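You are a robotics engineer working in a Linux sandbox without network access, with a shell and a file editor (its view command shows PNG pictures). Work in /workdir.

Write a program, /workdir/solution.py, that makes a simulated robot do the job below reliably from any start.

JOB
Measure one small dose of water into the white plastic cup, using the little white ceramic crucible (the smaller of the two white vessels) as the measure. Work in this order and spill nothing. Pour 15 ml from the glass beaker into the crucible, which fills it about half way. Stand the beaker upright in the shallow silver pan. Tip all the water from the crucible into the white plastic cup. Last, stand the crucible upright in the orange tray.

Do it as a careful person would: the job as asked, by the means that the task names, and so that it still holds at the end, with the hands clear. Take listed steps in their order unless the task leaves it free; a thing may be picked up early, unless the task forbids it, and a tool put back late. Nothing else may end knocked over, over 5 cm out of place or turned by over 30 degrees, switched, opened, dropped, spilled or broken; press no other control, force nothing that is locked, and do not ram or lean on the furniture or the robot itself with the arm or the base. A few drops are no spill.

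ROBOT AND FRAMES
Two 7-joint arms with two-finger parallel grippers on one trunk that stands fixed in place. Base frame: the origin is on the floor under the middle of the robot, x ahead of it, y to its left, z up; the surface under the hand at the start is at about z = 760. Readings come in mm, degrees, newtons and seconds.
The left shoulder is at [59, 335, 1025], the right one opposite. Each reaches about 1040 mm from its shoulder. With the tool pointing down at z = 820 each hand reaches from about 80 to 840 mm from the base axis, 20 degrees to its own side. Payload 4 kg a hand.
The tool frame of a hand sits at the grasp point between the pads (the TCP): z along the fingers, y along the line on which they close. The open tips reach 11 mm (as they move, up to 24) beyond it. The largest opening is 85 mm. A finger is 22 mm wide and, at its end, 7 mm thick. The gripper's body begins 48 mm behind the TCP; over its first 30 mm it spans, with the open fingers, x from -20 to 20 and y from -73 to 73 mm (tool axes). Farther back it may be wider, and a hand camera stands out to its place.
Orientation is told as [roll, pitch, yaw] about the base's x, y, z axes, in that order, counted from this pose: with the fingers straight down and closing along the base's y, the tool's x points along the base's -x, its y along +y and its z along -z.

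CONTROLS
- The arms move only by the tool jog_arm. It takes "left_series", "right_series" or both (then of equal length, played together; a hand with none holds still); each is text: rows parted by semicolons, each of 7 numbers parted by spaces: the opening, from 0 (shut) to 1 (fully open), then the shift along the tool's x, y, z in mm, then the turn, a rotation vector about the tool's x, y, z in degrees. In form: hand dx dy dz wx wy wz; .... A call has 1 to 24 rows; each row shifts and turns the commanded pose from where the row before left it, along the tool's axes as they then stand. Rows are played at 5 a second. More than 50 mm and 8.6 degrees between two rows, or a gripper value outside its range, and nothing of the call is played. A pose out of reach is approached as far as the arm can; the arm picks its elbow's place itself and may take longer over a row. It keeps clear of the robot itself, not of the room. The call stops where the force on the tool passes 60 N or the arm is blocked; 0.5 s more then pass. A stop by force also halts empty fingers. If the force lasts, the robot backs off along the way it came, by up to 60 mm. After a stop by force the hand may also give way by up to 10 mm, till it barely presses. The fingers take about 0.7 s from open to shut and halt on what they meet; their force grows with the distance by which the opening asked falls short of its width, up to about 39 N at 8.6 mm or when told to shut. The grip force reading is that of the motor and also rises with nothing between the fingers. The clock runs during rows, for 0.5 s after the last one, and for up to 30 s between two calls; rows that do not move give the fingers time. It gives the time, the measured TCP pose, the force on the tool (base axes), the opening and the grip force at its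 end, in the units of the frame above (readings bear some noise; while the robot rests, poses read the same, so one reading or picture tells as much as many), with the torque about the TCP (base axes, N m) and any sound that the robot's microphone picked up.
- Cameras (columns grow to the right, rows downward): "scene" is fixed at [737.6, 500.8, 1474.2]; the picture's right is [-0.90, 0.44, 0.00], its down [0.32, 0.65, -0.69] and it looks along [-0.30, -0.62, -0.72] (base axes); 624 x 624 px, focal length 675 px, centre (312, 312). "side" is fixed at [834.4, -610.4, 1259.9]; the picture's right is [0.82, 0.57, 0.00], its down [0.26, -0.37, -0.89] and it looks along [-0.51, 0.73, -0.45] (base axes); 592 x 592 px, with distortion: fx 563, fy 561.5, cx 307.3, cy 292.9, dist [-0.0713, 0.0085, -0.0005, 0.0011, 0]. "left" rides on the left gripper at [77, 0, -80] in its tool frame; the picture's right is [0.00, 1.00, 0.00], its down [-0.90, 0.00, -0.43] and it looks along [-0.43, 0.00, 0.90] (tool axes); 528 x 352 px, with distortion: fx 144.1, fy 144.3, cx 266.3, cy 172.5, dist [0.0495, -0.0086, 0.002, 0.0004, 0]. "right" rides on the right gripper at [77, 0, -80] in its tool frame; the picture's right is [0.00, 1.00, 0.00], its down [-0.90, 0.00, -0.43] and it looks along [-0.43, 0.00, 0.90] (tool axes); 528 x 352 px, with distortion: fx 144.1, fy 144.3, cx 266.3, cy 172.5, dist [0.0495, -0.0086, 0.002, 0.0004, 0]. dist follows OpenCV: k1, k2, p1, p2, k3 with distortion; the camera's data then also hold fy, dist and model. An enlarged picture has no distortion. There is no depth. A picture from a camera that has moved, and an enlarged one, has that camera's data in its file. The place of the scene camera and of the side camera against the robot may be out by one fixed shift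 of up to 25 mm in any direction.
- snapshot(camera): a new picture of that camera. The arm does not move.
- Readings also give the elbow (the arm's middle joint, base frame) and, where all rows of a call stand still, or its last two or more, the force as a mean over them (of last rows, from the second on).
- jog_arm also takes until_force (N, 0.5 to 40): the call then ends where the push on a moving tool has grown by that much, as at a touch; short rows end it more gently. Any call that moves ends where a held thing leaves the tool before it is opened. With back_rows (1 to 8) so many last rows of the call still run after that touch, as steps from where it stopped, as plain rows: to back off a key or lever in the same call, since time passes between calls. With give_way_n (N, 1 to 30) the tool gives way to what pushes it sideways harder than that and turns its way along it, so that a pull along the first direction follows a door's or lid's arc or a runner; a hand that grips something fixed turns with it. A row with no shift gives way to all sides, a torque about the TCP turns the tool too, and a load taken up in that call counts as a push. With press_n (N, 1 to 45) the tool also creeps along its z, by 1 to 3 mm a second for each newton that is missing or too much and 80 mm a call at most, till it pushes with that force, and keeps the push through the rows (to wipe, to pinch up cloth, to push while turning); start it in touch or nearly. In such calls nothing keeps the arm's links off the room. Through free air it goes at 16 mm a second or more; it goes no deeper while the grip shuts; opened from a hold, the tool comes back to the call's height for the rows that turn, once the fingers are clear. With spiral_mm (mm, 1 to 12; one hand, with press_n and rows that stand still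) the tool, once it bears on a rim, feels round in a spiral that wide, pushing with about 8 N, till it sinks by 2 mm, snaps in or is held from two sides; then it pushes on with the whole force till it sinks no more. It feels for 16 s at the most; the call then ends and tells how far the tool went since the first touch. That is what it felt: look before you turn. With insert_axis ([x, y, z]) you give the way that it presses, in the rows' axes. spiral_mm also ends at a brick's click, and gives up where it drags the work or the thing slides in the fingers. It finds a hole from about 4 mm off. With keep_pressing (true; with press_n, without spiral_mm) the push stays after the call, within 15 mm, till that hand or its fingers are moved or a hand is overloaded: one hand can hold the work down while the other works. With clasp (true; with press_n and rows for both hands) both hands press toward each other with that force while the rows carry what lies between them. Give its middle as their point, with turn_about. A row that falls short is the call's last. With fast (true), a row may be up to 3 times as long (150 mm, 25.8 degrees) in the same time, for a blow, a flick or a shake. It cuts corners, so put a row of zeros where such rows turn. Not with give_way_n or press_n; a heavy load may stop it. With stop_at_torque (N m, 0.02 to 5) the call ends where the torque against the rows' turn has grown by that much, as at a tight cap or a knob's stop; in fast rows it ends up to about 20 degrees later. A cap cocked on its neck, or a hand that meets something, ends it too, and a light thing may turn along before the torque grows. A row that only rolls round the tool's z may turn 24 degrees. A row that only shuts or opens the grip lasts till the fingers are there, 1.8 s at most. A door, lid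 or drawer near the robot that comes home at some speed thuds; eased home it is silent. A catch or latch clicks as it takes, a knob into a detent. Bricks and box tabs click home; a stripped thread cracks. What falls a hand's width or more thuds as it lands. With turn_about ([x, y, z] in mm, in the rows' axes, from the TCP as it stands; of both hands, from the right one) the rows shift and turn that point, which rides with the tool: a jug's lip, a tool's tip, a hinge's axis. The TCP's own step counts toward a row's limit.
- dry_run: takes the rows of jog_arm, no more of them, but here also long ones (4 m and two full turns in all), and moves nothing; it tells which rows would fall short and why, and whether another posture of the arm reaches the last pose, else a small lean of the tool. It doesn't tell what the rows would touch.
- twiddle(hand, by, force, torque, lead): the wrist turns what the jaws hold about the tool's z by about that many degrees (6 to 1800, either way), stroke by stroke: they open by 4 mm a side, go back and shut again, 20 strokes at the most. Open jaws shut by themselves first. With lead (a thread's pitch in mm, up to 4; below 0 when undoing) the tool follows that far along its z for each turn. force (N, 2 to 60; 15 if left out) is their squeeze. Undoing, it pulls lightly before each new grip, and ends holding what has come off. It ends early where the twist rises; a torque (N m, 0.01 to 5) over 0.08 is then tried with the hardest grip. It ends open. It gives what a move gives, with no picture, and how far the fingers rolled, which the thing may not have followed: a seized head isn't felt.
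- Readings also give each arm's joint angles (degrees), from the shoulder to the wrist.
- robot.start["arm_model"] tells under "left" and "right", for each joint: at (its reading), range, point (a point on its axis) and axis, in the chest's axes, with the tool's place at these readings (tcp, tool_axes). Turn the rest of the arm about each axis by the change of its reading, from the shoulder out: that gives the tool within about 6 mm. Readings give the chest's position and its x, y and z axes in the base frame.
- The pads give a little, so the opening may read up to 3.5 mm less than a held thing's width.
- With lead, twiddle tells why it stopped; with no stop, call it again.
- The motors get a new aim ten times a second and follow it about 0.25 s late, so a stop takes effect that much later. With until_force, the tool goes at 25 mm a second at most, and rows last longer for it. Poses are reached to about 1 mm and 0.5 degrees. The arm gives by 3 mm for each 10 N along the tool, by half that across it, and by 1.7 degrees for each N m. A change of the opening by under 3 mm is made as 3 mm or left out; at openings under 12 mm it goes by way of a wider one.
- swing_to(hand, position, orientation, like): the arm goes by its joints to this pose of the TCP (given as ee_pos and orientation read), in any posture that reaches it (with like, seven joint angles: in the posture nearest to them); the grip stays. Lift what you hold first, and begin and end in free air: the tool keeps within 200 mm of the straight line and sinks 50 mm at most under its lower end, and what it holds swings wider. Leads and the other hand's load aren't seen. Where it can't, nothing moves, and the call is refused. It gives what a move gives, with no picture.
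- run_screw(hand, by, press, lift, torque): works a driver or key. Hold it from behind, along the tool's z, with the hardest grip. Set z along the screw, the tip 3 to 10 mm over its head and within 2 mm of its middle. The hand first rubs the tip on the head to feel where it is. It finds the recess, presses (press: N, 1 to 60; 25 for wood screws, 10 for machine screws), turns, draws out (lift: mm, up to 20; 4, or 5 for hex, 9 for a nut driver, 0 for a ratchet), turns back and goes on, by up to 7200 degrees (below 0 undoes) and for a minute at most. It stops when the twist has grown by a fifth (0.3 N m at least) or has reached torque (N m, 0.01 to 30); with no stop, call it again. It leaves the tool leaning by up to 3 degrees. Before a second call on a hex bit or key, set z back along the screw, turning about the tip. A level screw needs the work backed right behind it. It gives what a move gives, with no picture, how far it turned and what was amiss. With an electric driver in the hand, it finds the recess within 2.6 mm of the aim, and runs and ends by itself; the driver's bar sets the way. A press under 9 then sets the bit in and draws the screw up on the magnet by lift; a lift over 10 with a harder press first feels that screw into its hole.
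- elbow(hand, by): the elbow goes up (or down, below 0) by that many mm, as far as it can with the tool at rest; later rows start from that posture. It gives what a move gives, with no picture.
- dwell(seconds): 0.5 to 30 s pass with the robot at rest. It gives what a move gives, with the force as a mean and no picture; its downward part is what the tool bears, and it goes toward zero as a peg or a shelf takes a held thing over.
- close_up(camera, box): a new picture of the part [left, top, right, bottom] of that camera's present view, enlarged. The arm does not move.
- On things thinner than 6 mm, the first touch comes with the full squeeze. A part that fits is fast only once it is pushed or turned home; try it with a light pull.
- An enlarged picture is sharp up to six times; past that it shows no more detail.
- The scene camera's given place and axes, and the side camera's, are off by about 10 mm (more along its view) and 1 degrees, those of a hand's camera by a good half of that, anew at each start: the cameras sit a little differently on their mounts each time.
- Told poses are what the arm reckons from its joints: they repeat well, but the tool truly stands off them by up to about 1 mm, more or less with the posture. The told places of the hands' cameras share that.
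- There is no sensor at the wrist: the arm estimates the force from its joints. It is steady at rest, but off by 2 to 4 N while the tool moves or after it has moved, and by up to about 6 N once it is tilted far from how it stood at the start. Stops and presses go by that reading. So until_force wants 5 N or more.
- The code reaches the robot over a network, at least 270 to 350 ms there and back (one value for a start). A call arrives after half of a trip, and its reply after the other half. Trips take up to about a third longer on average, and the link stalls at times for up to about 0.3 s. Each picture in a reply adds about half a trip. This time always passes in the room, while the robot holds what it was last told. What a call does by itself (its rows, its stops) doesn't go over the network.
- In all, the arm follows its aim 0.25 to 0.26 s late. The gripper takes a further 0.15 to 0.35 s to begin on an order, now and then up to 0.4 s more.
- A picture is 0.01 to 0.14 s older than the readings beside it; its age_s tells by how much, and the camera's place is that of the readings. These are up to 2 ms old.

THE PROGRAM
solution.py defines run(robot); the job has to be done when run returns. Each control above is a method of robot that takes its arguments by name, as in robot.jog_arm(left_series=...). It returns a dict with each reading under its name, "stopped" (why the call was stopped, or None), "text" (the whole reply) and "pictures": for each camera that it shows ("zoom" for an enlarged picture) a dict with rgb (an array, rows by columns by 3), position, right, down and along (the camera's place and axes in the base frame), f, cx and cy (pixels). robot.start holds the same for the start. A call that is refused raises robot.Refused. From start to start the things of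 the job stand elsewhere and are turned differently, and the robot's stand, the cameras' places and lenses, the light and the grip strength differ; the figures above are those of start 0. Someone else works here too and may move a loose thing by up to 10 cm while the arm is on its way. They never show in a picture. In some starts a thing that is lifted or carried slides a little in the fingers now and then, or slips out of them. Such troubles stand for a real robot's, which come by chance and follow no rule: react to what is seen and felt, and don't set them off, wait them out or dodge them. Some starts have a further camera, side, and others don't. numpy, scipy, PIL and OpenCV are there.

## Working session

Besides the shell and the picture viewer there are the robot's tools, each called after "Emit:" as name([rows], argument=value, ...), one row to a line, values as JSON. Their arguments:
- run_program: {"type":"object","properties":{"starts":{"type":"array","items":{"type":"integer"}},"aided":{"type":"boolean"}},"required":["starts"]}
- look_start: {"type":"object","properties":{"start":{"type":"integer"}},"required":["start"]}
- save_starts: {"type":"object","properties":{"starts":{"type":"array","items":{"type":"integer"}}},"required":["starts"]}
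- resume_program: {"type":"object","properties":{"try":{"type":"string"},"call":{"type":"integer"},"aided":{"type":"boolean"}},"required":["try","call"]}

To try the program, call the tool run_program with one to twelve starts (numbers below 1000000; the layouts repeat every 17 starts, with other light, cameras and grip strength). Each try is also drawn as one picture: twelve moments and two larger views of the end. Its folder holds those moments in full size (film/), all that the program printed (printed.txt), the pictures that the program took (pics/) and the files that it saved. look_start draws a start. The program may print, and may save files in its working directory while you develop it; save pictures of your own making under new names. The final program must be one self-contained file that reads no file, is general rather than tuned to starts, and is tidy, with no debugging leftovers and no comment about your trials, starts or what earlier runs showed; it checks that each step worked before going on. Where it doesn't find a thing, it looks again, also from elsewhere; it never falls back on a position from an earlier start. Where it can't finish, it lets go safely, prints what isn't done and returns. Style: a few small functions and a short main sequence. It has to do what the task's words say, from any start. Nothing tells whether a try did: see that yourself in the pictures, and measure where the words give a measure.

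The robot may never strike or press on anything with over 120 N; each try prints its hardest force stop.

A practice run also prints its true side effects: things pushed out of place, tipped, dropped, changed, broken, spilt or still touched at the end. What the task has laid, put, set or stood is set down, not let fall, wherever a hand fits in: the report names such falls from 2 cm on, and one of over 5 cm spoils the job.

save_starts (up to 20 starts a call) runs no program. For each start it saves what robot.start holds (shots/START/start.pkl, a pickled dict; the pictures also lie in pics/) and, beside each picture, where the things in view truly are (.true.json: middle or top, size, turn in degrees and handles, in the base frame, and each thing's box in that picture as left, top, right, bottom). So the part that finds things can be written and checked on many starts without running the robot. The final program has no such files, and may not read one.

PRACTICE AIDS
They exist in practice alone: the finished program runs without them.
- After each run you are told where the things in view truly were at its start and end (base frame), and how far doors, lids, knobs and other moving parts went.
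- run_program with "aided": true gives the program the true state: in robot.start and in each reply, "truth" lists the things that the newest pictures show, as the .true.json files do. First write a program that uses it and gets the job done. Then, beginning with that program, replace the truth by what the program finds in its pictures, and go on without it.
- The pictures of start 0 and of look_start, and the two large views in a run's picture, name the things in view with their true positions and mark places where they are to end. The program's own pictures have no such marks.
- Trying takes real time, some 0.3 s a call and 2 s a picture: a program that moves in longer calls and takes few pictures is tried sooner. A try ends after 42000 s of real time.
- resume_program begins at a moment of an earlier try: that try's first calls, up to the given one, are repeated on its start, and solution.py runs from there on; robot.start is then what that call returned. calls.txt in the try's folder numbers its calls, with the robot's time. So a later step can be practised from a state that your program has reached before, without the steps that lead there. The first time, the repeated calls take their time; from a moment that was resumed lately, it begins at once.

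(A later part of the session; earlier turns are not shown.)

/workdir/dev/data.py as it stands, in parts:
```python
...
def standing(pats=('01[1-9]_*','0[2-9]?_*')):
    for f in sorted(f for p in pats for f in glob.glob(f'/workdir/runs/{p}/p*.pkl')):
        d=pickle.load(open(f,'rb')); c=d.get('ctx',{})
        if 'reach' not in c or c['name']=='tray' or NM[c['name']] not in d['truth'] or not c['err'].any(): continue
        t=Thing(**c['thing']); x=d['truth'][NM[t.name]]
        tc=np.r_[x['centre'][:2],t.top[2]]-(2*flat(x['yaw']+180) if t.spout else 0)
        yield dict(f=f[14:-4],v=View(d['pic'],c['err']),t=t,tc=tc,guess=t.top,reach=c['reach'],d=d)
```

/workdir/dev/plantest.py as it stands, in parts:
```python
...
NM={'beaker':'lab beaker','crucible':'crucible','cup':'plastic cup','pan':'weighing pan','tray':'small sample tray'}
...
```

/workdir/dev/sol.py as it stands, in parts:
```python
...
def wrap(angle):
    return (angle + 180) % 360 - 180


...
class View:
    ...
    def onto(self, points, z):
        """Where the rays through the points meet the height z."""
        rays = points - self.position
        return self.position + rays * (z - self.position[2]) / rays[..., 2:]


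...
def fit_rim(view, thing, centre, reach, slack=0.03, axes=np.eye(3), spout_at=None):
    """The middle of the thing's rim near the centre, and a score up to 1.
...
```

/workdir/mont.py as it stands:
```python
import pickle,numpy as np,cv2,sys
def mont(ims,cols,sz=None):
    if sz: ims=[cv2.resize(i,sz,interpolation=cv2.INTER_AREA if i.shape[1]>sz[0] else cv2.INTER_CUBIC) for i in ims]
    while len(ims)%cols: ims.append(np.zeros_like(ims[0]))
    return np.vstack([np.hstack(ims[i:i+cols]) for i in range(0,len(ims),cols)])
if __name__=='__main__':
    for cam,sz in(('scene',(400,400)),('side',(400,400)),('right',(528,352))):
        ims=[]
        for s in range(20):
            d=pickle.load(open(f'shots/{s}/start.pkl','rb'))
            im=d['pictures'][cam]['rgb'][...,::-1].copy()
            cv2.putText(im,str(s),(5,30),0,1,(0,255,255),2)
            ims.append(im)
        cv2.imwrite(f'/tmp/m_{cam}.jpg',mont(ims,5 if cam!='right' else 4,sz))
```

```bash
cd /workdir; cat dev/data.py dev/plantest.py dev/show.py dev/ring2.py; cat runs/019_start103/ev.txt | cut -c1-220 | head -70
```

```text
from plantest import *
import glob,os,warnings; warnings.simplefilter('ignore')
from collections import defaultdict
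np.set_printoptions(suppress=True,precision=1,linewidth=200)
def stateaxes(d,side):
    st=d['state']; return np.array(st[side+'_ee_pos']),Rotation.from_euler('xyz',st[side+'_orientation'],degrees=True).as_matrix()*[-1,1,-1]
def inhand(name,pats=('009_*','010_*','01[1-9]_*','0[2-9]?_*')):
    G=pickle.load(open('/workdir/dev/G.pkl','rb'))[0]
    for f in sorted(f for p in pats for f in glob.glob(f'/workdir/runs/{p}/p*_{name}.pkl')):
        d=pickle.load(open(f,'rb')); side=d['kw']['camera']; tag=os.path.basename(f).split('_')[1]
        if 'ctx' in d:
            if 'grip' not in d['ctx']: continue
            (lean,rim),err=d['ctx']['grip'],d['ctx']['err']
        else:
            if tag not in('shut','raised','lifted','carried','turned','tilt') or 'grip' not in d or (name=='crucible')!=(d['grip'][1]@d['grip'][1]<300): continue
            (lean,rim),err=d['grip'],G[os.path.dirname(f),side]
        if NM[name] not in d['truth']: continue
        t=mk()[name]; p,R=stateaxes(d,side); ax=R@tool_axes(np.array([0,lean])).T
        tc=np.array(d['truth'][NM[name]]['centre'])+ax[:,2]*(t.height/2+.3)-(2*ax[:,0] if name=='beaker' else 0)
        if np.linalg.norm(tc-p-R@rim)<9: yield dict(f=f[14:-4],v=View(d['pic'],err),t=t,tc=tc,guess=p+R@rim,ax=ax,lean=lean,d=d)
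def standing(pats=('01[1-9]_*','0[2-9]?_*')):
    for f in sorted(f for p in pats for f in glob.glob(f'/workdir/runs/{p}/p*.pkl')):
        d=pickle.load(open(f,'rb')); c=d.get('ctx',{})
        if 'reach' not in c or c['name']=='tray' or NM[c['name']] not in d['truth'] or not c['err'].any(): continue
        t=Thing(**c['thing']); x=d['truth'][NM[t.name]]
        tc=np.r_[x['centre'][:2],t.top[2]]-(2*flat(x['yaw']+180) if t.spout else 0)
        yield dict(f=f[14:-4],v=View(d['pic'],c['err']),t=t,tc=tc,guess=t.top,reach=c['reach'],d=d)
import sys,pickle,time; sys.path.insert(0,'/workdir/dev')
from sol import *
from geo import truth
np.set_printoptions(suppress=True,precision=0,linewidth=200)
class R: pass
def mk():
    return dict(tray=Thing('tray',3,24,2,4,half=(53.5,33.5)),beaker=Thing('beaker',34.5,95,1.7,spout=3.7,bore=33,hold=27),pan=Thing('pan',44.3,15,0.7,4),cup=Thing('cup',31.6,61,0.8),crucible=Thing('crucible',20.15,40,1.4,bore=17.95,taper=.115,hold=9))
NM={'beaker':'lab beaker','crucible':'crucible','cup':'plastic cup','pan':'weighing pan','tray':'small sample tray'}
def setup(s):
    r=R(); r.start=pickle.load(open(f'/workdir/shots/{s}/start.pkl','rb')); T=mk(); tr=truth(s)
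    for k,t in T.items(): t.xy=np.array(tr[NM[k]]['centre'][:2]); t.heading=wrap(tr[NM[k]]['yaw']+180)
    return r,T
def setj(arm,j,pose):
    arm.reading=dict(arm.reading); s=arm.side
    arm.reading[s+'_joint angles']=j; arm.reading[s+'_ee_pos']=pose[:3]; arm.heading=pose[3]
    arm.reading[s+'_orientation']=Rotation.from_matrix(tool_axes(pose)*[-1,1,-1]).as_euler('xyz',degrees=True)
def put(arm,pose):
    j=arm.read('joint angles')[None]; j,l,t=arm.rehearse(j,np.zeros(1),np.array([[arm.pose,pose]]),[]); setj(arm,j[0],pose); return l[0]
def toured(r,T,side):
    a=Arm(r,side,list(T.values())); l=[]; setj(a,np.array(REST_JOINTS,float),REST*a.mirror*1.)
    for p in [*TOUR,REST]:
        c=best_course(a,[Step(free_paths,p*a.mirror)]); setj(a,c.joints,c.pose); l+=['%.0f(%d)'%(c.leeway,c.legs[0][0])]
    return a,' '.join(l)+str(c.joints)
def desc(c): return 'cost %.2f lee %.0f lean %d '%(c.cost,c.leeway,c.grip.lean)+' '.join('(%d h%d)'%(l,p[-1][3]) for l,p,g in c.legs)
def bjob(T): return [Step(grasp_paths,T['beaker']),Step(pour_paths,T['crucible']),Step(place_paths,T['pan'])]
def cjob(T): return [Step(grasp_paths,T['crucible']),Step(pour_paths,T['cup']),Step(place_paths,T['tray'])]
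if __name__=='__main__':
  for s in range(17):
    r,T=setup(s); T['beaker'].depths=[45]; t0=time.time(); (L,l1),(Rt,l2)=toured(r,T,'left'),toured(r,T,'right')
    c=[best_course(a,[Step(free_paths,READY*a.mirror)]+bjob(T)) for a in (L,Rt)]; T['beaker'].xy=T['pan'].xy; T['crucible'].depths=[12]
    c+=[best_course(a,[Step(free_paths,READY*a.mirror)]+cjob(T)) for a in (L,Rt)]
    print(s,l1,l2,'| bL %.0f bR'%c[0].leeway,desc(c[1]),'| cL',desc(c[2]),'cR %.0f'%c[3].leeway,'%.0fs'%(time.time()-t0),flush=True)
import pickle,cv2,numpy as np,sys,glob
sys.path.insert(0,'/workdir')
from mont import mont
def get(f):
    if f.endswith('.png') or f.endswith('.jpg'): return cv2.imread(f)
    r=pickle.load(open(f if f.endswith('.pkl') else f+'.pkl','rb'))
    return (r['pic'] if 'pic' in r else list(r['pictures'].values())[0])['rgb'][...,::-1].copy()
def show(files,cols=3,out='/tmp/a.png',sz=(400,270)):
    ims=[]
    for f in files:
        p=get(f) if isinstance(f,str) else f
        k=min(sz[0]/p.shape[1],sz[1]/p.shape[0])
        p=cv2.resize(p,None,fx=k,fy=k,interpolation=cv2.INTER_AREA)[:sz[1],:sz[0]]
        q=np.zeros((sz[1],sz[0],3),np.uint8); q[:p.shape[0],:p.shape[1]]=p
        if isinstance(f,str): cv2.putText(q,f.split('start')[-1][:-4],(3,14),0,.45,(0,255,255),1)
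        ims.append(q)
    cv2.imwrite(out,mont(ims,cols))
if __name__=='__main__':
    show([f for n in sys.argv[2:] for f in sorted(glob.glob('/workdir/runs/'+n))],int(sys.argv[1]))
from data import *
import sol
def mkscore(lam,lo):
  def rim_scores(view, thing, points, sizes=(1,), spout_at=None):
    cell, ways = np.linalg.norm(points[0, 1] - points[0, 0]), edge_ways(view, points)
    reach = int((max(sizes) * thing.radius + thing.spout + thing.wall+4) / cell) + 2
    y, x = np.mgrid[-reach:reach + 1, -reach:reach + 1] * cell
    angles = np.arctan2(-y, -x)
    radii = thing.outline(np.degrees(angles), spout_at); out=[]
    for size in sizes:
        off=np.hypot(x, y) - size * radii
        ring=np.exp(-((abs(off) - thing.wall / 2) / cell) ** 2); moat=np.exp(-((off-thing.wall/2-lo*cell)/(1.5*cell))**2)
        out+=[fftconvolve(ways,(ring/ring.sum()-lam*moat/moat.sum())*np.exp(-2j*angles),'same').real/size**2]
    return np.array(out)
  return rim_scores
DB=list(inhand('beaker')); DC=list(inhand('crucible')); DS=list(standing()); print(len(DB),len(DC),len(DS))
for lam,lo in((0,3),(.5,3),(.5,4),(1,4),(.8,3.5)):
    sol.rim_scores=mkscore(lam,lo); line='%.1f %.1f'%(lam,lo)
    for nm,D in(('B',DB),('C',DC)):
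        e=[];s=[]
        for x in D:
            c,sc=fit_rim(x['v'],x['t'],x['guess'],12,.12,x['ax'],0); e+=[x['ax'].T@(c-x['tc'])]; s+=[sc]
        e=np.array(e); line+=' | %s z %s bad %d sc %s'%(nm,np.percentile(e[:,2],[0,10,50,90,100]),(abs(e[:,2])>3).sum(),np.percentile(s,[0,10,50])*100)
    print(line)
    for nm in('beaker','crucible','cup','pan'):
        e=[];s=[]
        for x in DS:
            if x['t'].name==nm:
                c,sc=fit_rim(x['v'],x['t'],x['guess'],x['reach']); e+=[np.linalg.norm(x['v'].onto(c,x['tc'][2])-x['tc'])]; s+=[sc]
        if e: print('   ',nm,len(e),np.sort(e)[-3:],np.percentile(s,[0,10,50])*100)
13 31 survey sight l tray OK sc 0.91 [704.6 168.2] err [4.6 2.2] dz 0.0 
13 31 survey sight l beaker no sc -1.00 [ 412. -214.] err [-5.9  5.3]  
14 31 survey sight l pan OK sc 0.59 [ 583.3 -134.9] err [6.3 0.1] dz 2.4 
15 31 survey sight l cup OK sc 0.62 [504.6 136.9] err [3.6 0.9] dz -0.5 
16 31 survey sight l crucible OK sc 0.48 [555.3  53.7] err [4.3 0.7] dz 0.8 
20 40 survey sight l tray OK sc 0.90 [696.9 163. ] err [-3.1 -3. ] dz 0.0 
20 40 survey sight l beaker no sc -1.00 [ 412. -214.] err [-5.9  5.3]  
20 40 survey sight l pan no sc -1.00 [ 583.3 -134.9] err [6.3 0.1]  
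21 40 survey sight l cup OK sc 0.54 [500.9 132.4] err [-0.1 -3.6] dz -3.5 
22 40 survey sight l crucible OK sc 0.35 [551.5  50.4] err [ 0.5 -2.6] dz -1.2 
26 48 survey sight l tray OK sc 0.87 [689.7 165.4] err [-10.3  -0.6] dz 0.0 
26 48 survey sight l beaker no sc -1.00 [ 412. -214.] err [-5.9  5.3]  
27 48 survey sight l pan OK sc 0.58 [ 571.5 -131.5] err [-5.5  3.5] dz -4.7 
28 48 survey sight l cup OK sc 0.50 [494.7 134.7] err [-6.3 -1.3] dz -5.8 
29 48 survey sight l crucible no sc 0.13 [551.5  50.4] err [ 0.5 -2.6]  
29 48 survey calib left 7 [ 1.7  2.1 -0.8 -0.5 -0.2  0.1] [-10.3  -0.6] [-5.9  5.3] [1.4 0.3] [-0.2  0.1] [0.2 0.2]
37 70 survey sight r tray OK sc 0.99 [701.5 168.4] err [1.5 2.4] dz 0.0 
38 70 survey sight r beaker no sc 0.19 [ 414. -212.] err [-3.9  7.3]  
39 70 survey sight r pan OK sc 0.60 [ 580.4 -136.2] err [ 3.4 -1.2] dz 1.6 
40 70 survey sight r cup OK sc 0.37 [502.3 137.3] err [1.3 1.3] dz 0.7 
41 70 survey sight r crucible no sc 0.25 [551.2  53.2] err [0.2 0.2]  
44 80 survey sight r tray no sc -1.00 [701.5 168.4] err [1.5 2.4]  
45 80 survey sight r beaker OK sc 0.52 [ 418.6 -216.5] err [0.7 2.8] dz 4.0 head -159/-160 depth None
46 80 survey sight r pan OK sc 0.54 [ 578.8 -129.7] err [1.8 5.3] dz 0.8 
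46 80 survey sight r cup no sc -1.00 [502.3 137.3] err [1.3 1.3]  
46 80 survey sight r crucible no sc -1.00 [551.2  53.2] err [0.2 0.2]  
50 87 survey sight r tray OK sc 0.81 [690.2 168.7] err [-9.8  2.7] dz 0.0 
51 87 survey sight r beaker OK sc 0.43 [ 412.  -218.2] err [-5.8  1.1] dz 4.2 head -159/-160 depth None
52 87 survey sight r pan OK sc 0.53 [ 570.8 -132.2] err [-6.2  2.8] dz -0.8 
53 87 survey sight r cup no sc 0.15 [502.3 137.3] err [1.3 1.3]  
54 87 survey sight r crucible no sc 0.12 [551.2  53.2] err [0.2 0.2]  
54 87 survey calib right 6 [-0.2  5.   2.4  0.  -0.2  0.2] [-9.8  2.7] [-1.2 -1.1] [-1.6 -0.2] [-2.4 -0.1] [0.2 0.2]
58 104  plan left cost 2.56 lee 1 lean 20 (0 h-45) (40 h-159) (0 h81) (20 h-69)
58 104  plan right cost 1.47 lee 9 lean 40 (0 h45) (-20 h-159) (-20 h66) (0 h66)
58 104  plan left cost 2.56 lee 1 lean 20 (0 h-45) (40 h-159) (0 h81) (20 h-69)
58 104  plan right cost 1.47 lee 9 lean 40 (0 h45) (-20 h-159) (-20 h66) (0 h66)
60 123  plan right cost 1.51 lee 8 lean 0 (0 h201) (20 h171) (0 h171)
65 138 take sight r beaker OK sc 0.57 [ 417.4 -218.7] err [-0.4  0.6] dz -1.0 head -159/-160 depth None
67 140 take sight r beaker OK sc 0.56 [ 417.7 -218.6] err [-0.1  0.7] dz -0.8 head -159/-160 depth None
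70 147 take sight r beaker OK sc 0.43 [ 418.9 -217.9] err [1.  1.4] dz 0.4 head -159/-160 depth None
73 152 take grip beaker sc 0.39 slide [1.8 0.  1.8] tw 0 w 69.9 err [ 1.7 -1.1  1.3] tilt 0/0 lvl 45.2
75 154 take grip beaker sc 0.39 slide [2.1 0.  1.7] tw 0 w 69.9 err [ 1.9 -1.8  1.5] tilt 0/0 lvl 45.2
77 157 take grip beaker sc 0.40 slide [1.8 0.  1.5] tw 0 w 69.9 err [ 1.9 -0.7  2. ] tilt 0/0 lvl 45.2
77 157  plan right cost 1.11 lee 8 lean 0 (20 h171) (0 h171)
83 170 measure_out sight r crucible OK sc 0.37 [549.9  53. ] err [-1.1 -0. ] dz -0.0 
84 170 measure_out grip beaker sc 0.38 slide [2.4 0.  2.3] tw 0 w 69.9 err [2.8 0.4 1.9] tilt 0/0 lvl 44.7
86 174 measure_out grip beaker sc 0.39 slide [1.7 0.  1.9] tw 0 w 69.9 err [2.9 0.  1.6] tilt 30/30 
89 180 measure_out sight r crucible no sc 0.19 [549.9  53. ] err [-1.1 -0. ]  
89 180 measure_out RAISE Moved the crucible is not where it was
92 186 find sight r crucible OK sc 0.32 [549.6  52.9] err [-1.4 -0.1] dz 0.1 
92 186  plan right cost 1.07 lee 8 lean 0 (0 h171) (0 h171)
95 190 measure_out sight r crucible OK sc 0.26 [551.3  54.7] err [0.3 1.7] dz -7.8 
96 190 measure_out grip beaker sc 0.38 slide [2.  0.  2.5] tw 0 w 69.9 err [ 2.2 -1.4  1.4] tilt 0/-0 lvl 45.0
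98 194 measure_out grip beaker sc 0.40 slide [2.1 0.  2. ] tw 0 w 69.9 err [ 3.1 -1.   2.2] tilt 29/30 
101 200 measure_out sight r crucible no sc 0.17 [551.3  54.7] err [0.3 1.7]  
101 200 measure_out RAISE Moved the crucible is not where it was
104 206 find sight r crucible no sc 0.25 [551.3  54.7] err [0.3 1.7]  
106 206 find guess crucible [548.  56.] [551.  53.]
107 206 find sight r crucible no sc 0.25 [548.  56.] err [-3.  3.]  
107 206 find plan right cost 0.53 lee 9 lean 0 (0 h141)
110 217 find sight r crucible no sc 0.24 [551.3  54.7] err [0.3 1.7]  
112 217 find guess crucible [548.  56.] [551.  53.]
113 217 find sight r crucible no sc 0.24 [548.  56.] err [-3.  3.]  
113 217 find plan right cost 0.53 lee 9 lean 0 (0 h141)
116 227 find sight r crucible no sc 0.24 [551.3  54.7] err [0.3 1.7]  
118 227 find guess crucible [548.  56.] [551.  53.]
119 227 find sight r crucible no sc 0.23 [548.  56.] err [-3.  3.]  
119 227 find plan right cost 0.55 lee 8 lean 0 (0 h45)
121 240 find sight r crucible no sc -1.00 [551.3  54.7] err [0.3 1.7]  
123 240 find guess crucible [548.  56.] [551.  53.]
```

```bash
cd /workdir/dev; cat > null1.py <<'E'
from data import *
import sol
rng=np.random.default_rng(0)
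R=defaultdict(list)
for x in standing():
    t=x['t']
    if np.linalg.norm(x['guess']-x['tc'])>x['reach']*.8: continue
    sp=wrap(x['d']['truth'][NM[t.name]]['yaw']+180) if t.spout else None
    c,sc=fit_rim(x['v'],t,x['guess'],x['reach'])
    c2,sc2=fit_rim(x['v'],t,x['guess'],x['reach'],spout_at=sp) if t.spout else (c,sc)
    e=np.linalg.norm(x['v'].onto(c,x['tc'][2])-x['tc'])
    R[t.name]+=[(sc,sc2,e,np.median(x['v'].picture['rgb']),x['f'])]
for n,r in R.items():
    r.sort(); a=np.array([q[:4] for q in r]); print(n,len(r),np.percentile(a[:,0],[0,2,5,10,50])*100,np.percentile(a[:,1],[0,2,5,10,50])*100,'err',np.sort(a[:,2])[-4:])
    seen=defaultdict(int)
    for q in r[:60]:
        k=q[4].split('/')[0]; seen[k]+=1
        if seen[k]<=2 and q[0]<.33: print('   %.2f %.2f e%.1f b%d %s'%q)
E
time python3 null1.py
```

```text
beaker 128 [20.5 21.6 22.5 41.5 57.1] [25.2 26.  27.3 47.3 62.1] err [2.1 2.4 2.8 3.5]
   0.20 0.26 e2.4 b143 019_start116/p172_take_right_beaker
   0.21 0.27 e1.3 b155 019_start116/p160_take_right_beaker
crucible 217 [ 7.6 12.8 14.2 17.2 39.5] [ 7.6 12.8 14.2 17.2 39.5] err [18.2 19.3 22.7 31.2]
   0.08 0.08 e19.3 b176 012_start27/p091_measu_left_crucible
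   0.08 0.08 e15.2 b69 012_start27/p141_find_left_crucible
   0.11 0.11 e16.1 b157 012_start11/p149_find_left_crucible
   0.14 0.14 e13.5 b136 012_start11/p101_find_left_crucible
   0.17 0.17 e1.9 b254 019_start103/p101_measu_right_crucible
   0.19 0.19 e2.1 b254 019_start103/p198_measu_right_crucible
pan 34 [28.7 29.2 30.  31.5 42.2] [28.7 29.2 30.  31.5 42.2] err [7.5 7.8 8.3 8.4]
   0.29 0.29 e1.4 b138 019_start27/p110_stand-find_left_pan
   0.29 0.29 e0.4 b112 011_start4/p113_stand-find_left_pan
   0.30 0.30 e0.9 b161 019_start105/p118_stand-find_right_pan
   0.31 0.31 e7.8 b154 019_start109/p115_stand-find_right_pan
   0.33 0.33 e8.3 b147 019_start111/p111_stand-find_right_pan
cup 26 [26.9 27.4 28.1 29.2 44.3] [26.9 27.4 28.1 29.2 44.3] err [1.6 1.8 1.9 2.3]
   0.27 0.27 e0.5 b128 019_start107/p151_tip_o_left_cup
   0.28 0.28 e0.7 b163 019_start102/p145_tip_o_left_cup
   0.29 0.29 e1.1 b127 019_start105/p157_tip_o_left_cup
   0.30 0.30 e1.9 b143 019_start115/p155_tip_o_left_cup
   0.32 0.32 e0.6 b170 019_start114/p146_tip_o_left_cup
   0.32 0.32 e1.6 b189 019_start111/p149_tip_o_left_cup
   0.32 0.32 e0.9 b135 019_start27/p146_tip_o_left_cup
   0.32 0.32 e0.2 b200 019_start110/p144_tip_o_right_cup
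real	0m40.477s
user	0m33.445s
sys	0m5.833s
```

```bash
cd /workdir; python3 dev/show.py 3 '019_start109/p115*' '019_start111/p111*' '019_start116/p172*' '019_start103/p101*' '019_start103/p104*' '019_start103/p110*' '019_start103/p029*' '019_start103/p038*' '019_start107/p151*'; grep -h "stand" runs/019_start109/ev.txt | cut -c1-200 | head -14
```

```text
102 200 stand sight r pan OK sc 0.49 [ 567.9 -215.1] err [-0.1 -0.1] dz -1.2 
103 200 stand grip beaker sc 0.44 slide [-0.4  0.  -3.8] tw -6 w 69.6 err [-2.   0.8 -1.8] tilt 3/-0 lvl 52.4
106 205 stand grip beaker sc 0.46 slide [-1.3  0.  -4.4] tw -6 w 69.2 err [-2.4  0.3 -2.2] tilt 2/0 lvl 52.6
109 212 stand/touch_down touch 2.9 stopped in row 13 (right hand): the force on the tool changed by as much as was asked; the commanded pose now lies on the row's line, as far along as the tool got
113 218 stand/find sight r beaker OK sc 0.57 [ 570.7 -215.7] err [-0.2 -0.3] dz -2.8 head -54/-55 depth None
115 220 stand/find sight r pan OK sc 0.31 [ 573.9 -209. ] err [4.9 6. ] dz -11.2 
161 334 stand sight l tray OK sc 0.87 [672.3 125. ] err [ 0.3 -3. ] dz 0.0 
161 334 stand RAISE Moved the tray is not where it was
167 340 stand sight l tray OK sc 0.88 [672.4 125. ] err [ 0.4 -3. ] dz 0.0 
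168 340 stand grip crucible sc 0.40 slide [0.3 0.  2. ] tw 0 w 40.7 err [ 1.3 -1.5  1.5] tilt 0/0 
171 346 stand grip crucible sc 0.39 slide [0.3 0.  2. ] tw 0 w 40.7 err [ 1.4 -1.6  2.2] tilt 1/-0 
174 354 stand/touch_down touch 2.8 stopped in row 15 (left hand): the force on the tool changed by as much as was asked; the commanded pose now lies on the row's line, as far along as the tool got
178 360 stand/find sight l crucible OK sc 0.46 [672.4 124.7] err [-0.6 -2.3] dz 2.7 
180 362 stand/find sight l tray OK sc 0.87 [672.6 124.9] err [ 0.6 -3.1] dz 0.0 
```

View /tmp/a.png

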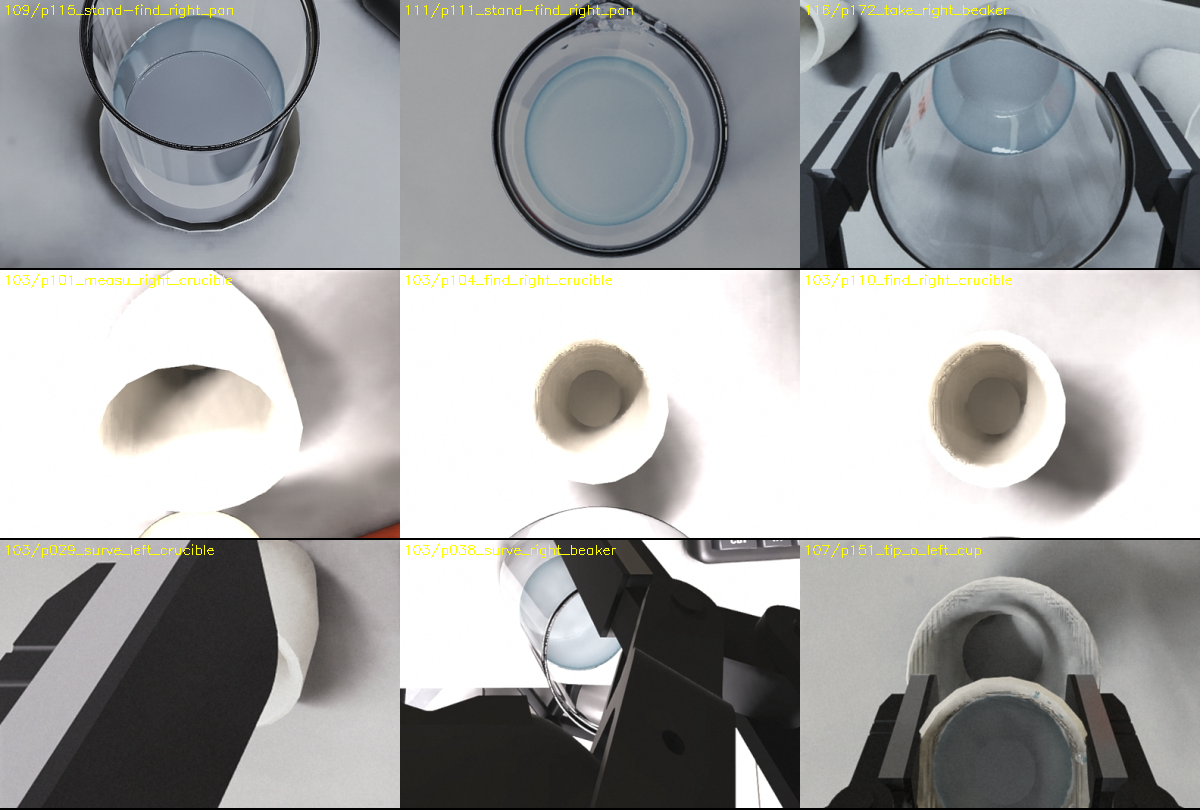

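```bash
cd /workdir/dev; cat > null2.py <<'E'
from data import *
import sol
DS=[x for x in standing(('019_*',)) if np.linalg.norm(x['guess']-x['tc'])<x['reach']*.8]
for x in DS:
    if ('116/p172' in x['f'] or '116/p160' in x['f'] or '103/p070' in x['f'] or '103/p101' in x['f'] or '103/p104' in x['f']):
        t=x['t']; print(x['f'],'dist %.0f'%np.linalg.norm(x['v'].position-x['tc']),x['v'].picture['rgb'].shape,'glare %.2f'%np.mean(x['v'].picture['rgb'].min(2)>250),x['d']['ctx']['err'])
        for sl in(.03,.06,.09,.12):
            c,sc=fit_rim(x['v'],t,x['guess'],15,sl,spout_at=t.heading if t.spout else None); print('   ',sl,'%.2f'%sc,c-x['tc'],(x['v'].onto(c,x['tc'][2])-x['tc'])[:2])
E
python3 null2.py; grep -h calib ../runs/019_*/ev.txt | cut -c1-150
```

```text
019_start103/p070_take_right_beaker dist 89 (354, 528, 3) glare 0.33 [-0.2  5.   2.4  0.  -0.2  0.2]
    0.03 0.48 [-2.2  0.5  1.6] [-0.1  1.3]
    0.06 0.47 [-2.2  0.5  1.6] [-0.1  1.3]
    0.09 0.47 [-1.4  0.2  1.3] [0.2 0.9]
    0.12 0.48 [-1.4  0.2  1.3] [0.3 0.9]
019_start103/p101_measu_right_crucible dist 75 (354, 528, 3) glare 0.57 [-0.2  5.   2.4  0.  -0.2  0.2]
    0.03 0.17 [-1.4  1.  -0.2] [-1.6  1.1]
    0.06 0.18 [ 1.   1.6 -2.1] [-1.2  1.9]
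    0.09 0.18 [ 2.7 -0.1 -3.9] [-1.4  0.6]
    0.12 0.18 [ 1.   1.7 -2.1] [-1.2  2. ]
019_start103/p104_find_right_crucible dist 190 (354, 528, 3) glare 0.77 [-0.2  5.   2.4  0.  -0.2  0.2]
    0.03 0.25 [ 0.9  1.8 -7.7] [0.1 1.9]
    0.06 0.26 [  1.2   0.9 -14.1] [-0.3  1.1]
    0.09 0.26 [  1.1   1.1 -14.6] [-0.4  1.2]
    0.12 0.26 [  1.1   1.  -14.5] [-0.4  1.2]
019_start116/p160_take_right_beaker dist 81 (354, 528, 3) glare 0.00 [  0.7 -10.7  12.2  -0.1  -0.2  -0. ]
    0.03 0.27 [-1.5 -1.6  2.5] [ 0.8 -1.1]
    0.06 0.46 [-1.6 -1.6  3.5] [ 1.7 -0.9]
    0.09 0.47 [-1.6 -1.6  3.5] [ 1.6 -1. ]
    0.12 0.47 [-1.6 -1.6  3.5] [ 1.6 -1. ]
019_start116/p172_take_right_beaker dist 82 (354, 528, 3) glare 0.00 [  0.7 -10.7  12.2  -0.1  -0.2  -0. ]
    0.03 0.26 [-1.5 -1.4  2.6] [ 0.8 -1. ]
    0.06 0.46 [-1.7 -1.5  3.7] [ 1.7 -0.9]
    0.09 0.47 [-1.7 -1.4  3.8] [ 1.7 -0.8]
    0.12 0.47 [-1.7 -1.5  3.7] [ 1.7 -0.9]
30 45 survey calib left 9 [ 5.3  3.9 10.6 -0.5  0.4  0.2] [  0.4 -12.5] [-1.3  0.4] [-1.  1.] [-0.8 -0.8] [-0.4 -0. ]
55 84 survey calib right 10 [-5.6 -1.7  9.8  0.6  0.   0.5] [-0.7  1.6] [-0.1  0.2] [-0.5  0.8] [ 0.7 -0.3] [-0.  1.]
29 48 survey calib left 7 [ 1.7  2.1 -0.8 -0.5 -0.2  0.1] [-10.3  -0.6] [-5.9  5.3] [1.4 0.3] [-0.2  0.1] [0.2 0.2]
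54 87 survey calib right 6 [-0.2  5.   2.4  0.  -0.2  0.2] [-9.8  2.7] [-1.2 -1.1] [-1.6 -0.2] [-2.4 -0.1] [0.2 0.2]
30 47 survey calib left 7 [ 0.8  1.2 -9.8  0.1  0.2  0.1] [-4.  -3.2] [-3.4 -0.1] [-1.2 -2.9] [-0.4 -1.2] [ 0.2 -0.6]
56 85 survey calib right 11 [-4.3 -2.3 10.1 -0.6  0.3 -0.2] [ 7.1 13. ] [1.  0.5] [0.7 1.7] [-0.   1.6] [-0.4  1.3]
26 43 survey calib left 7 [-0.6 -6.   2.3  0.2 -0.   0.1] [19.4  5.4] [ 4.  12.1] [-0.6  1.4] [0.  0.4] [0.1 0.1]
51 82 survey calib right 9 [ 0.2  5.7  6.6 -0.4 -0.  -0.5] [19.4  5.4] [-0.1  0.1] [-0.7  0.1] [0.4 0.3] [0.4 0.4]
28 46 survey calib left 7 [ 4.   0.   5.1 -0.1  0.3  0.1] [ 7.5 -8. ] [  1.  -22.7] [-1.3 -2.4] [ 1.9 -0.7] [-0.5 -2.7]
52 83 survey calib right 9 [-2.1  2.7 -0.5  0.1  1.2  0. ] [-11.5 -13.7] [ 0.1 -0.1] [-0.5 -0.3] [ 1.9 -0.7] [-0.3 -0.9]
27 43 survey calib left 7 [-3.  -1.9 -0.3 -0.2  0.2 -0.1] [-0.   1.9] [1.2 0.6] [0.9 0.5] [0.2 0.3] [ 0.9 -1.4]
52 82 survey calib right 11 [ -5.6   0.4 -10.5  -0.5   0.2  -0. ] [-0.   1.9] [-0.6  1.7] [-0.7  1.1] [-0.8  0.3] [-0.3  0.2]
26 42 survey calib left 6 [ 1.4  1.1 -6.3 -0.  -0.3  0.2] [-2.4  1.4] [11.  -1.1] [2.5 0.2] [2.2 0.5] [ 1.2 -1.5]
51 80 survey calib right 9 [-3.5 -8.  -6.3 -0.1  0.3  0.1] [-14.2  -6.8] [-0.5 -0. ] [-1.1  0.7] [-3.6 -1.6] [-0.1  0.1]
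31 45 survey calib left 11 [ 1.4  0.2  3.2  0.1 -0.1 -0.1] [ 3.9 -1.3] [-0.8 -1.1] [-1.2 -0.1] [ 0.  -0.3] [-0.5 -0.8]
56 84 survey calib right 10 [-0.2 -5.8  6.1 -0.1 -0.   0.3] [10.6  7.5] [-1.4 -0.9] [-0.9  0.2] [-0.4 -0.3] [-0.5 -0.2]
29 42 survey calib left 10 [-0.2 -7.8  7.3  0.1 -0.   0.3] [9.  6.8] [1.6 0.6] [ 0.9 -0.1] [ 1.6 -0.3] [ 1.6 -0.3]
56 80 survey calib right 10 [-3.2 -7.4 -2.2  0.1 -0.2 -0.3] [13.9  3.4] [ 0.4 -0.1] [ 0.6 -0.3] [ 0.1 -0.3] [ 0.3 -0.3]
31 48 survey calib left 8 [-1.6 -0.3 -8.7 -0.   0.3  0.2] [-5.5  1.6] [-1.  -0.6] [0.3 1.7] [-0.2  0.5] [ 0.6 -1.1]
58 88 survey calib right 7 [  0.7 -10.7  12.2  -0.1  -0.2  -0. ] [-7.5 18.5] [-1.   1.3] [1.  2.6] [-0.2  0.5] [-3.3 -0.3]
27 45 survey calib left 7 [-8.1  6.4 -0.1  1.   0.8  0.4] [3.4 1.9] [-24.   48.3] [-6.7  9.2] [-0.8  0.6] [0.9 0.2]
52 85 survey calib right 7 [ 3.5 -5.   7.3  0.1 -0.2 -0.1] [12.7 -2.4] [ 2.1 -1.4] [-1.6 -0.7] [-0.8  0.6] [-1.2 -0.9]
29 44 survey calib left 7 [-0.5 -2.5 -0.1  0.1  0.1 -0.1] [ 4.3 -2.2] [-0.3 -1.9] [-1.6 -2.1] [ 0.4 -1.4] [-0.4 -1.3]
53 82 survey calib right 7 [ 7.1 -6.6  2.5  0.1  0.3 -0.1] [12.2 -7.4] [ 1.3 -0.8] [ 0.8 -1.3] [ 2.4 -1.6] [2.1 0.4]
```

```bash
cd /workdir; for r in runs/019_*; do echo $r; grep -E "BURST|CONTENT" $r/ev.txt | grep measure_out | cut -d' ' -f4- | cut -c1-110 | tr '\n' '|' | sed 's/CONTENT/C/g; s/BURST/B/g'; grep "measure_out grip" $r/ev.txt | tail -1 | cut -d' ' -f6-; done
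```

```text
runs/019_start102
C 0.0 27.8(-1)|B [7.5 7.9 8.2 8.5 8.8 9.1] brim 50.0 [45.4 45.6]|C 16.3 10.6(116)|sc 0.34 slide [-0.9  0.  -0.9] tw 0 w 70.0 err [-0.4 -0.1 -0.7] tilt 41/41 
runs/019_start103
C 0.0 25.4(2)|sc 0.40 slide [1.4 0.  2.2] tw 0 w 69.9 err [ 3.5 -0.7  2.2] tilt 30/30 
runs/019_start105
C 0.0 30.6(-5)|B [7.5 7.9 8.2 8.5 8.8 9.1] brim 49.9 [45.4]|C 12.7 14.8(112)|B [5.9 6.1] brim 52.1 [49.1]|C 14.5 12.6(113)|sc 0.33 slide [-3.1  0.  -2.6] tw 3 w 69.9 err [-0.6  0.8 -0.5] tilt 40/41 
runs/019_start107
C 0.0 29.8(2)|B [7.5 7.9 8.2 8.5 8.8 9.1] brim 50.0 [45.6]|C 16.8 10.0(120)|sc 0.34 slide [-0.3  0.  -0.8] tw 0 w 69.9 err [ 0.2  0.5 -0.7] tilt 41/41 
runs/019_start109
C 0.0 26.1(-1)|B [7.5 7.9 8.2 8.5 8.8 9.1] brim 49.8 [45.2]|C 9.8 18.3(108)|B [7.2 7.5 7.8] brim 51.5 [48.1]|C 14.3 12.9(120)|sc 0.34 slide [ 0.8  0.  -1.9] tw 0 w 69.9 err [-0.9  0.3 -1.2] tilt 39/41 
runs/019_start110
C 0.0 31.9(-2)|B [7.5 7.9 8.2 8.5 8.8 9.1] brim 50.0 [45.4 45.6]|C 17.0 9.8(96)|sc 0.39 slide [-1.1  0.  -1.7] tw 0 w 70.1 err [-0.6 -0.7 -0.8] tilt 41/41 
runs/019_start111
C 0.0 12.2(2)|B [7.5 7.9 8.2 8.5 8.8 9.1] brim 49.9 [45.2 45.4]|C 17.9 8.8(119)|sc 0.46 slide [0.8 0.  0.1] tw 0 w 70.0 err [ 0.3 -0.6  0.2] tilt 41/41 
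runs/019_start114
C 0.0 26.9(-1)|B [7.5 7.9 8.2 8.5 8.8 9.1] brim 49.9 [45.2 45.4]|C 15.7 11.3(126)|sc 0.32 slide [-1.4  0.  -0.2] tw 0 w 70.0 err [-0.1 -0.9 -0.6] tilt 41/41 
runs/019_start115
C 0.0 31.4(2)|B [7.5 7.9 8.2 8.5 8.8 9.1] brim 49.9 [45.2 45.4 45.6]|C 11.6 16.1(118)|B [6.  6.2 6.4] brim 52.0 [48.8]|C 14.4 12.7(119)|sc 0.35 slide [-0.1  0.  -1.4] tw 6 w 69.1 err [ 0.3  0.6 -0.4] tilt 40/41 
runs/019_start116
runs/019_start117
C 0.0 11.2(2)|sc 0.43 slide [1.9 0.  0.6] tw 3 w 69.8 err [2.  0.9 0.9] tilt 30/30 
runs/019_start27
C 0.0 17.4(0)|B [7.5 7.9 8.2 8.5 8.8 9.1] brim 50.0 [45.4 45.6]|C 15.5 11.5(103)|sc 0.37 slide [ 0.2  0.  -2.5] tw 0 w 69.9 err [-0.5 -0.1 -1. ] tilt 41/41 
```

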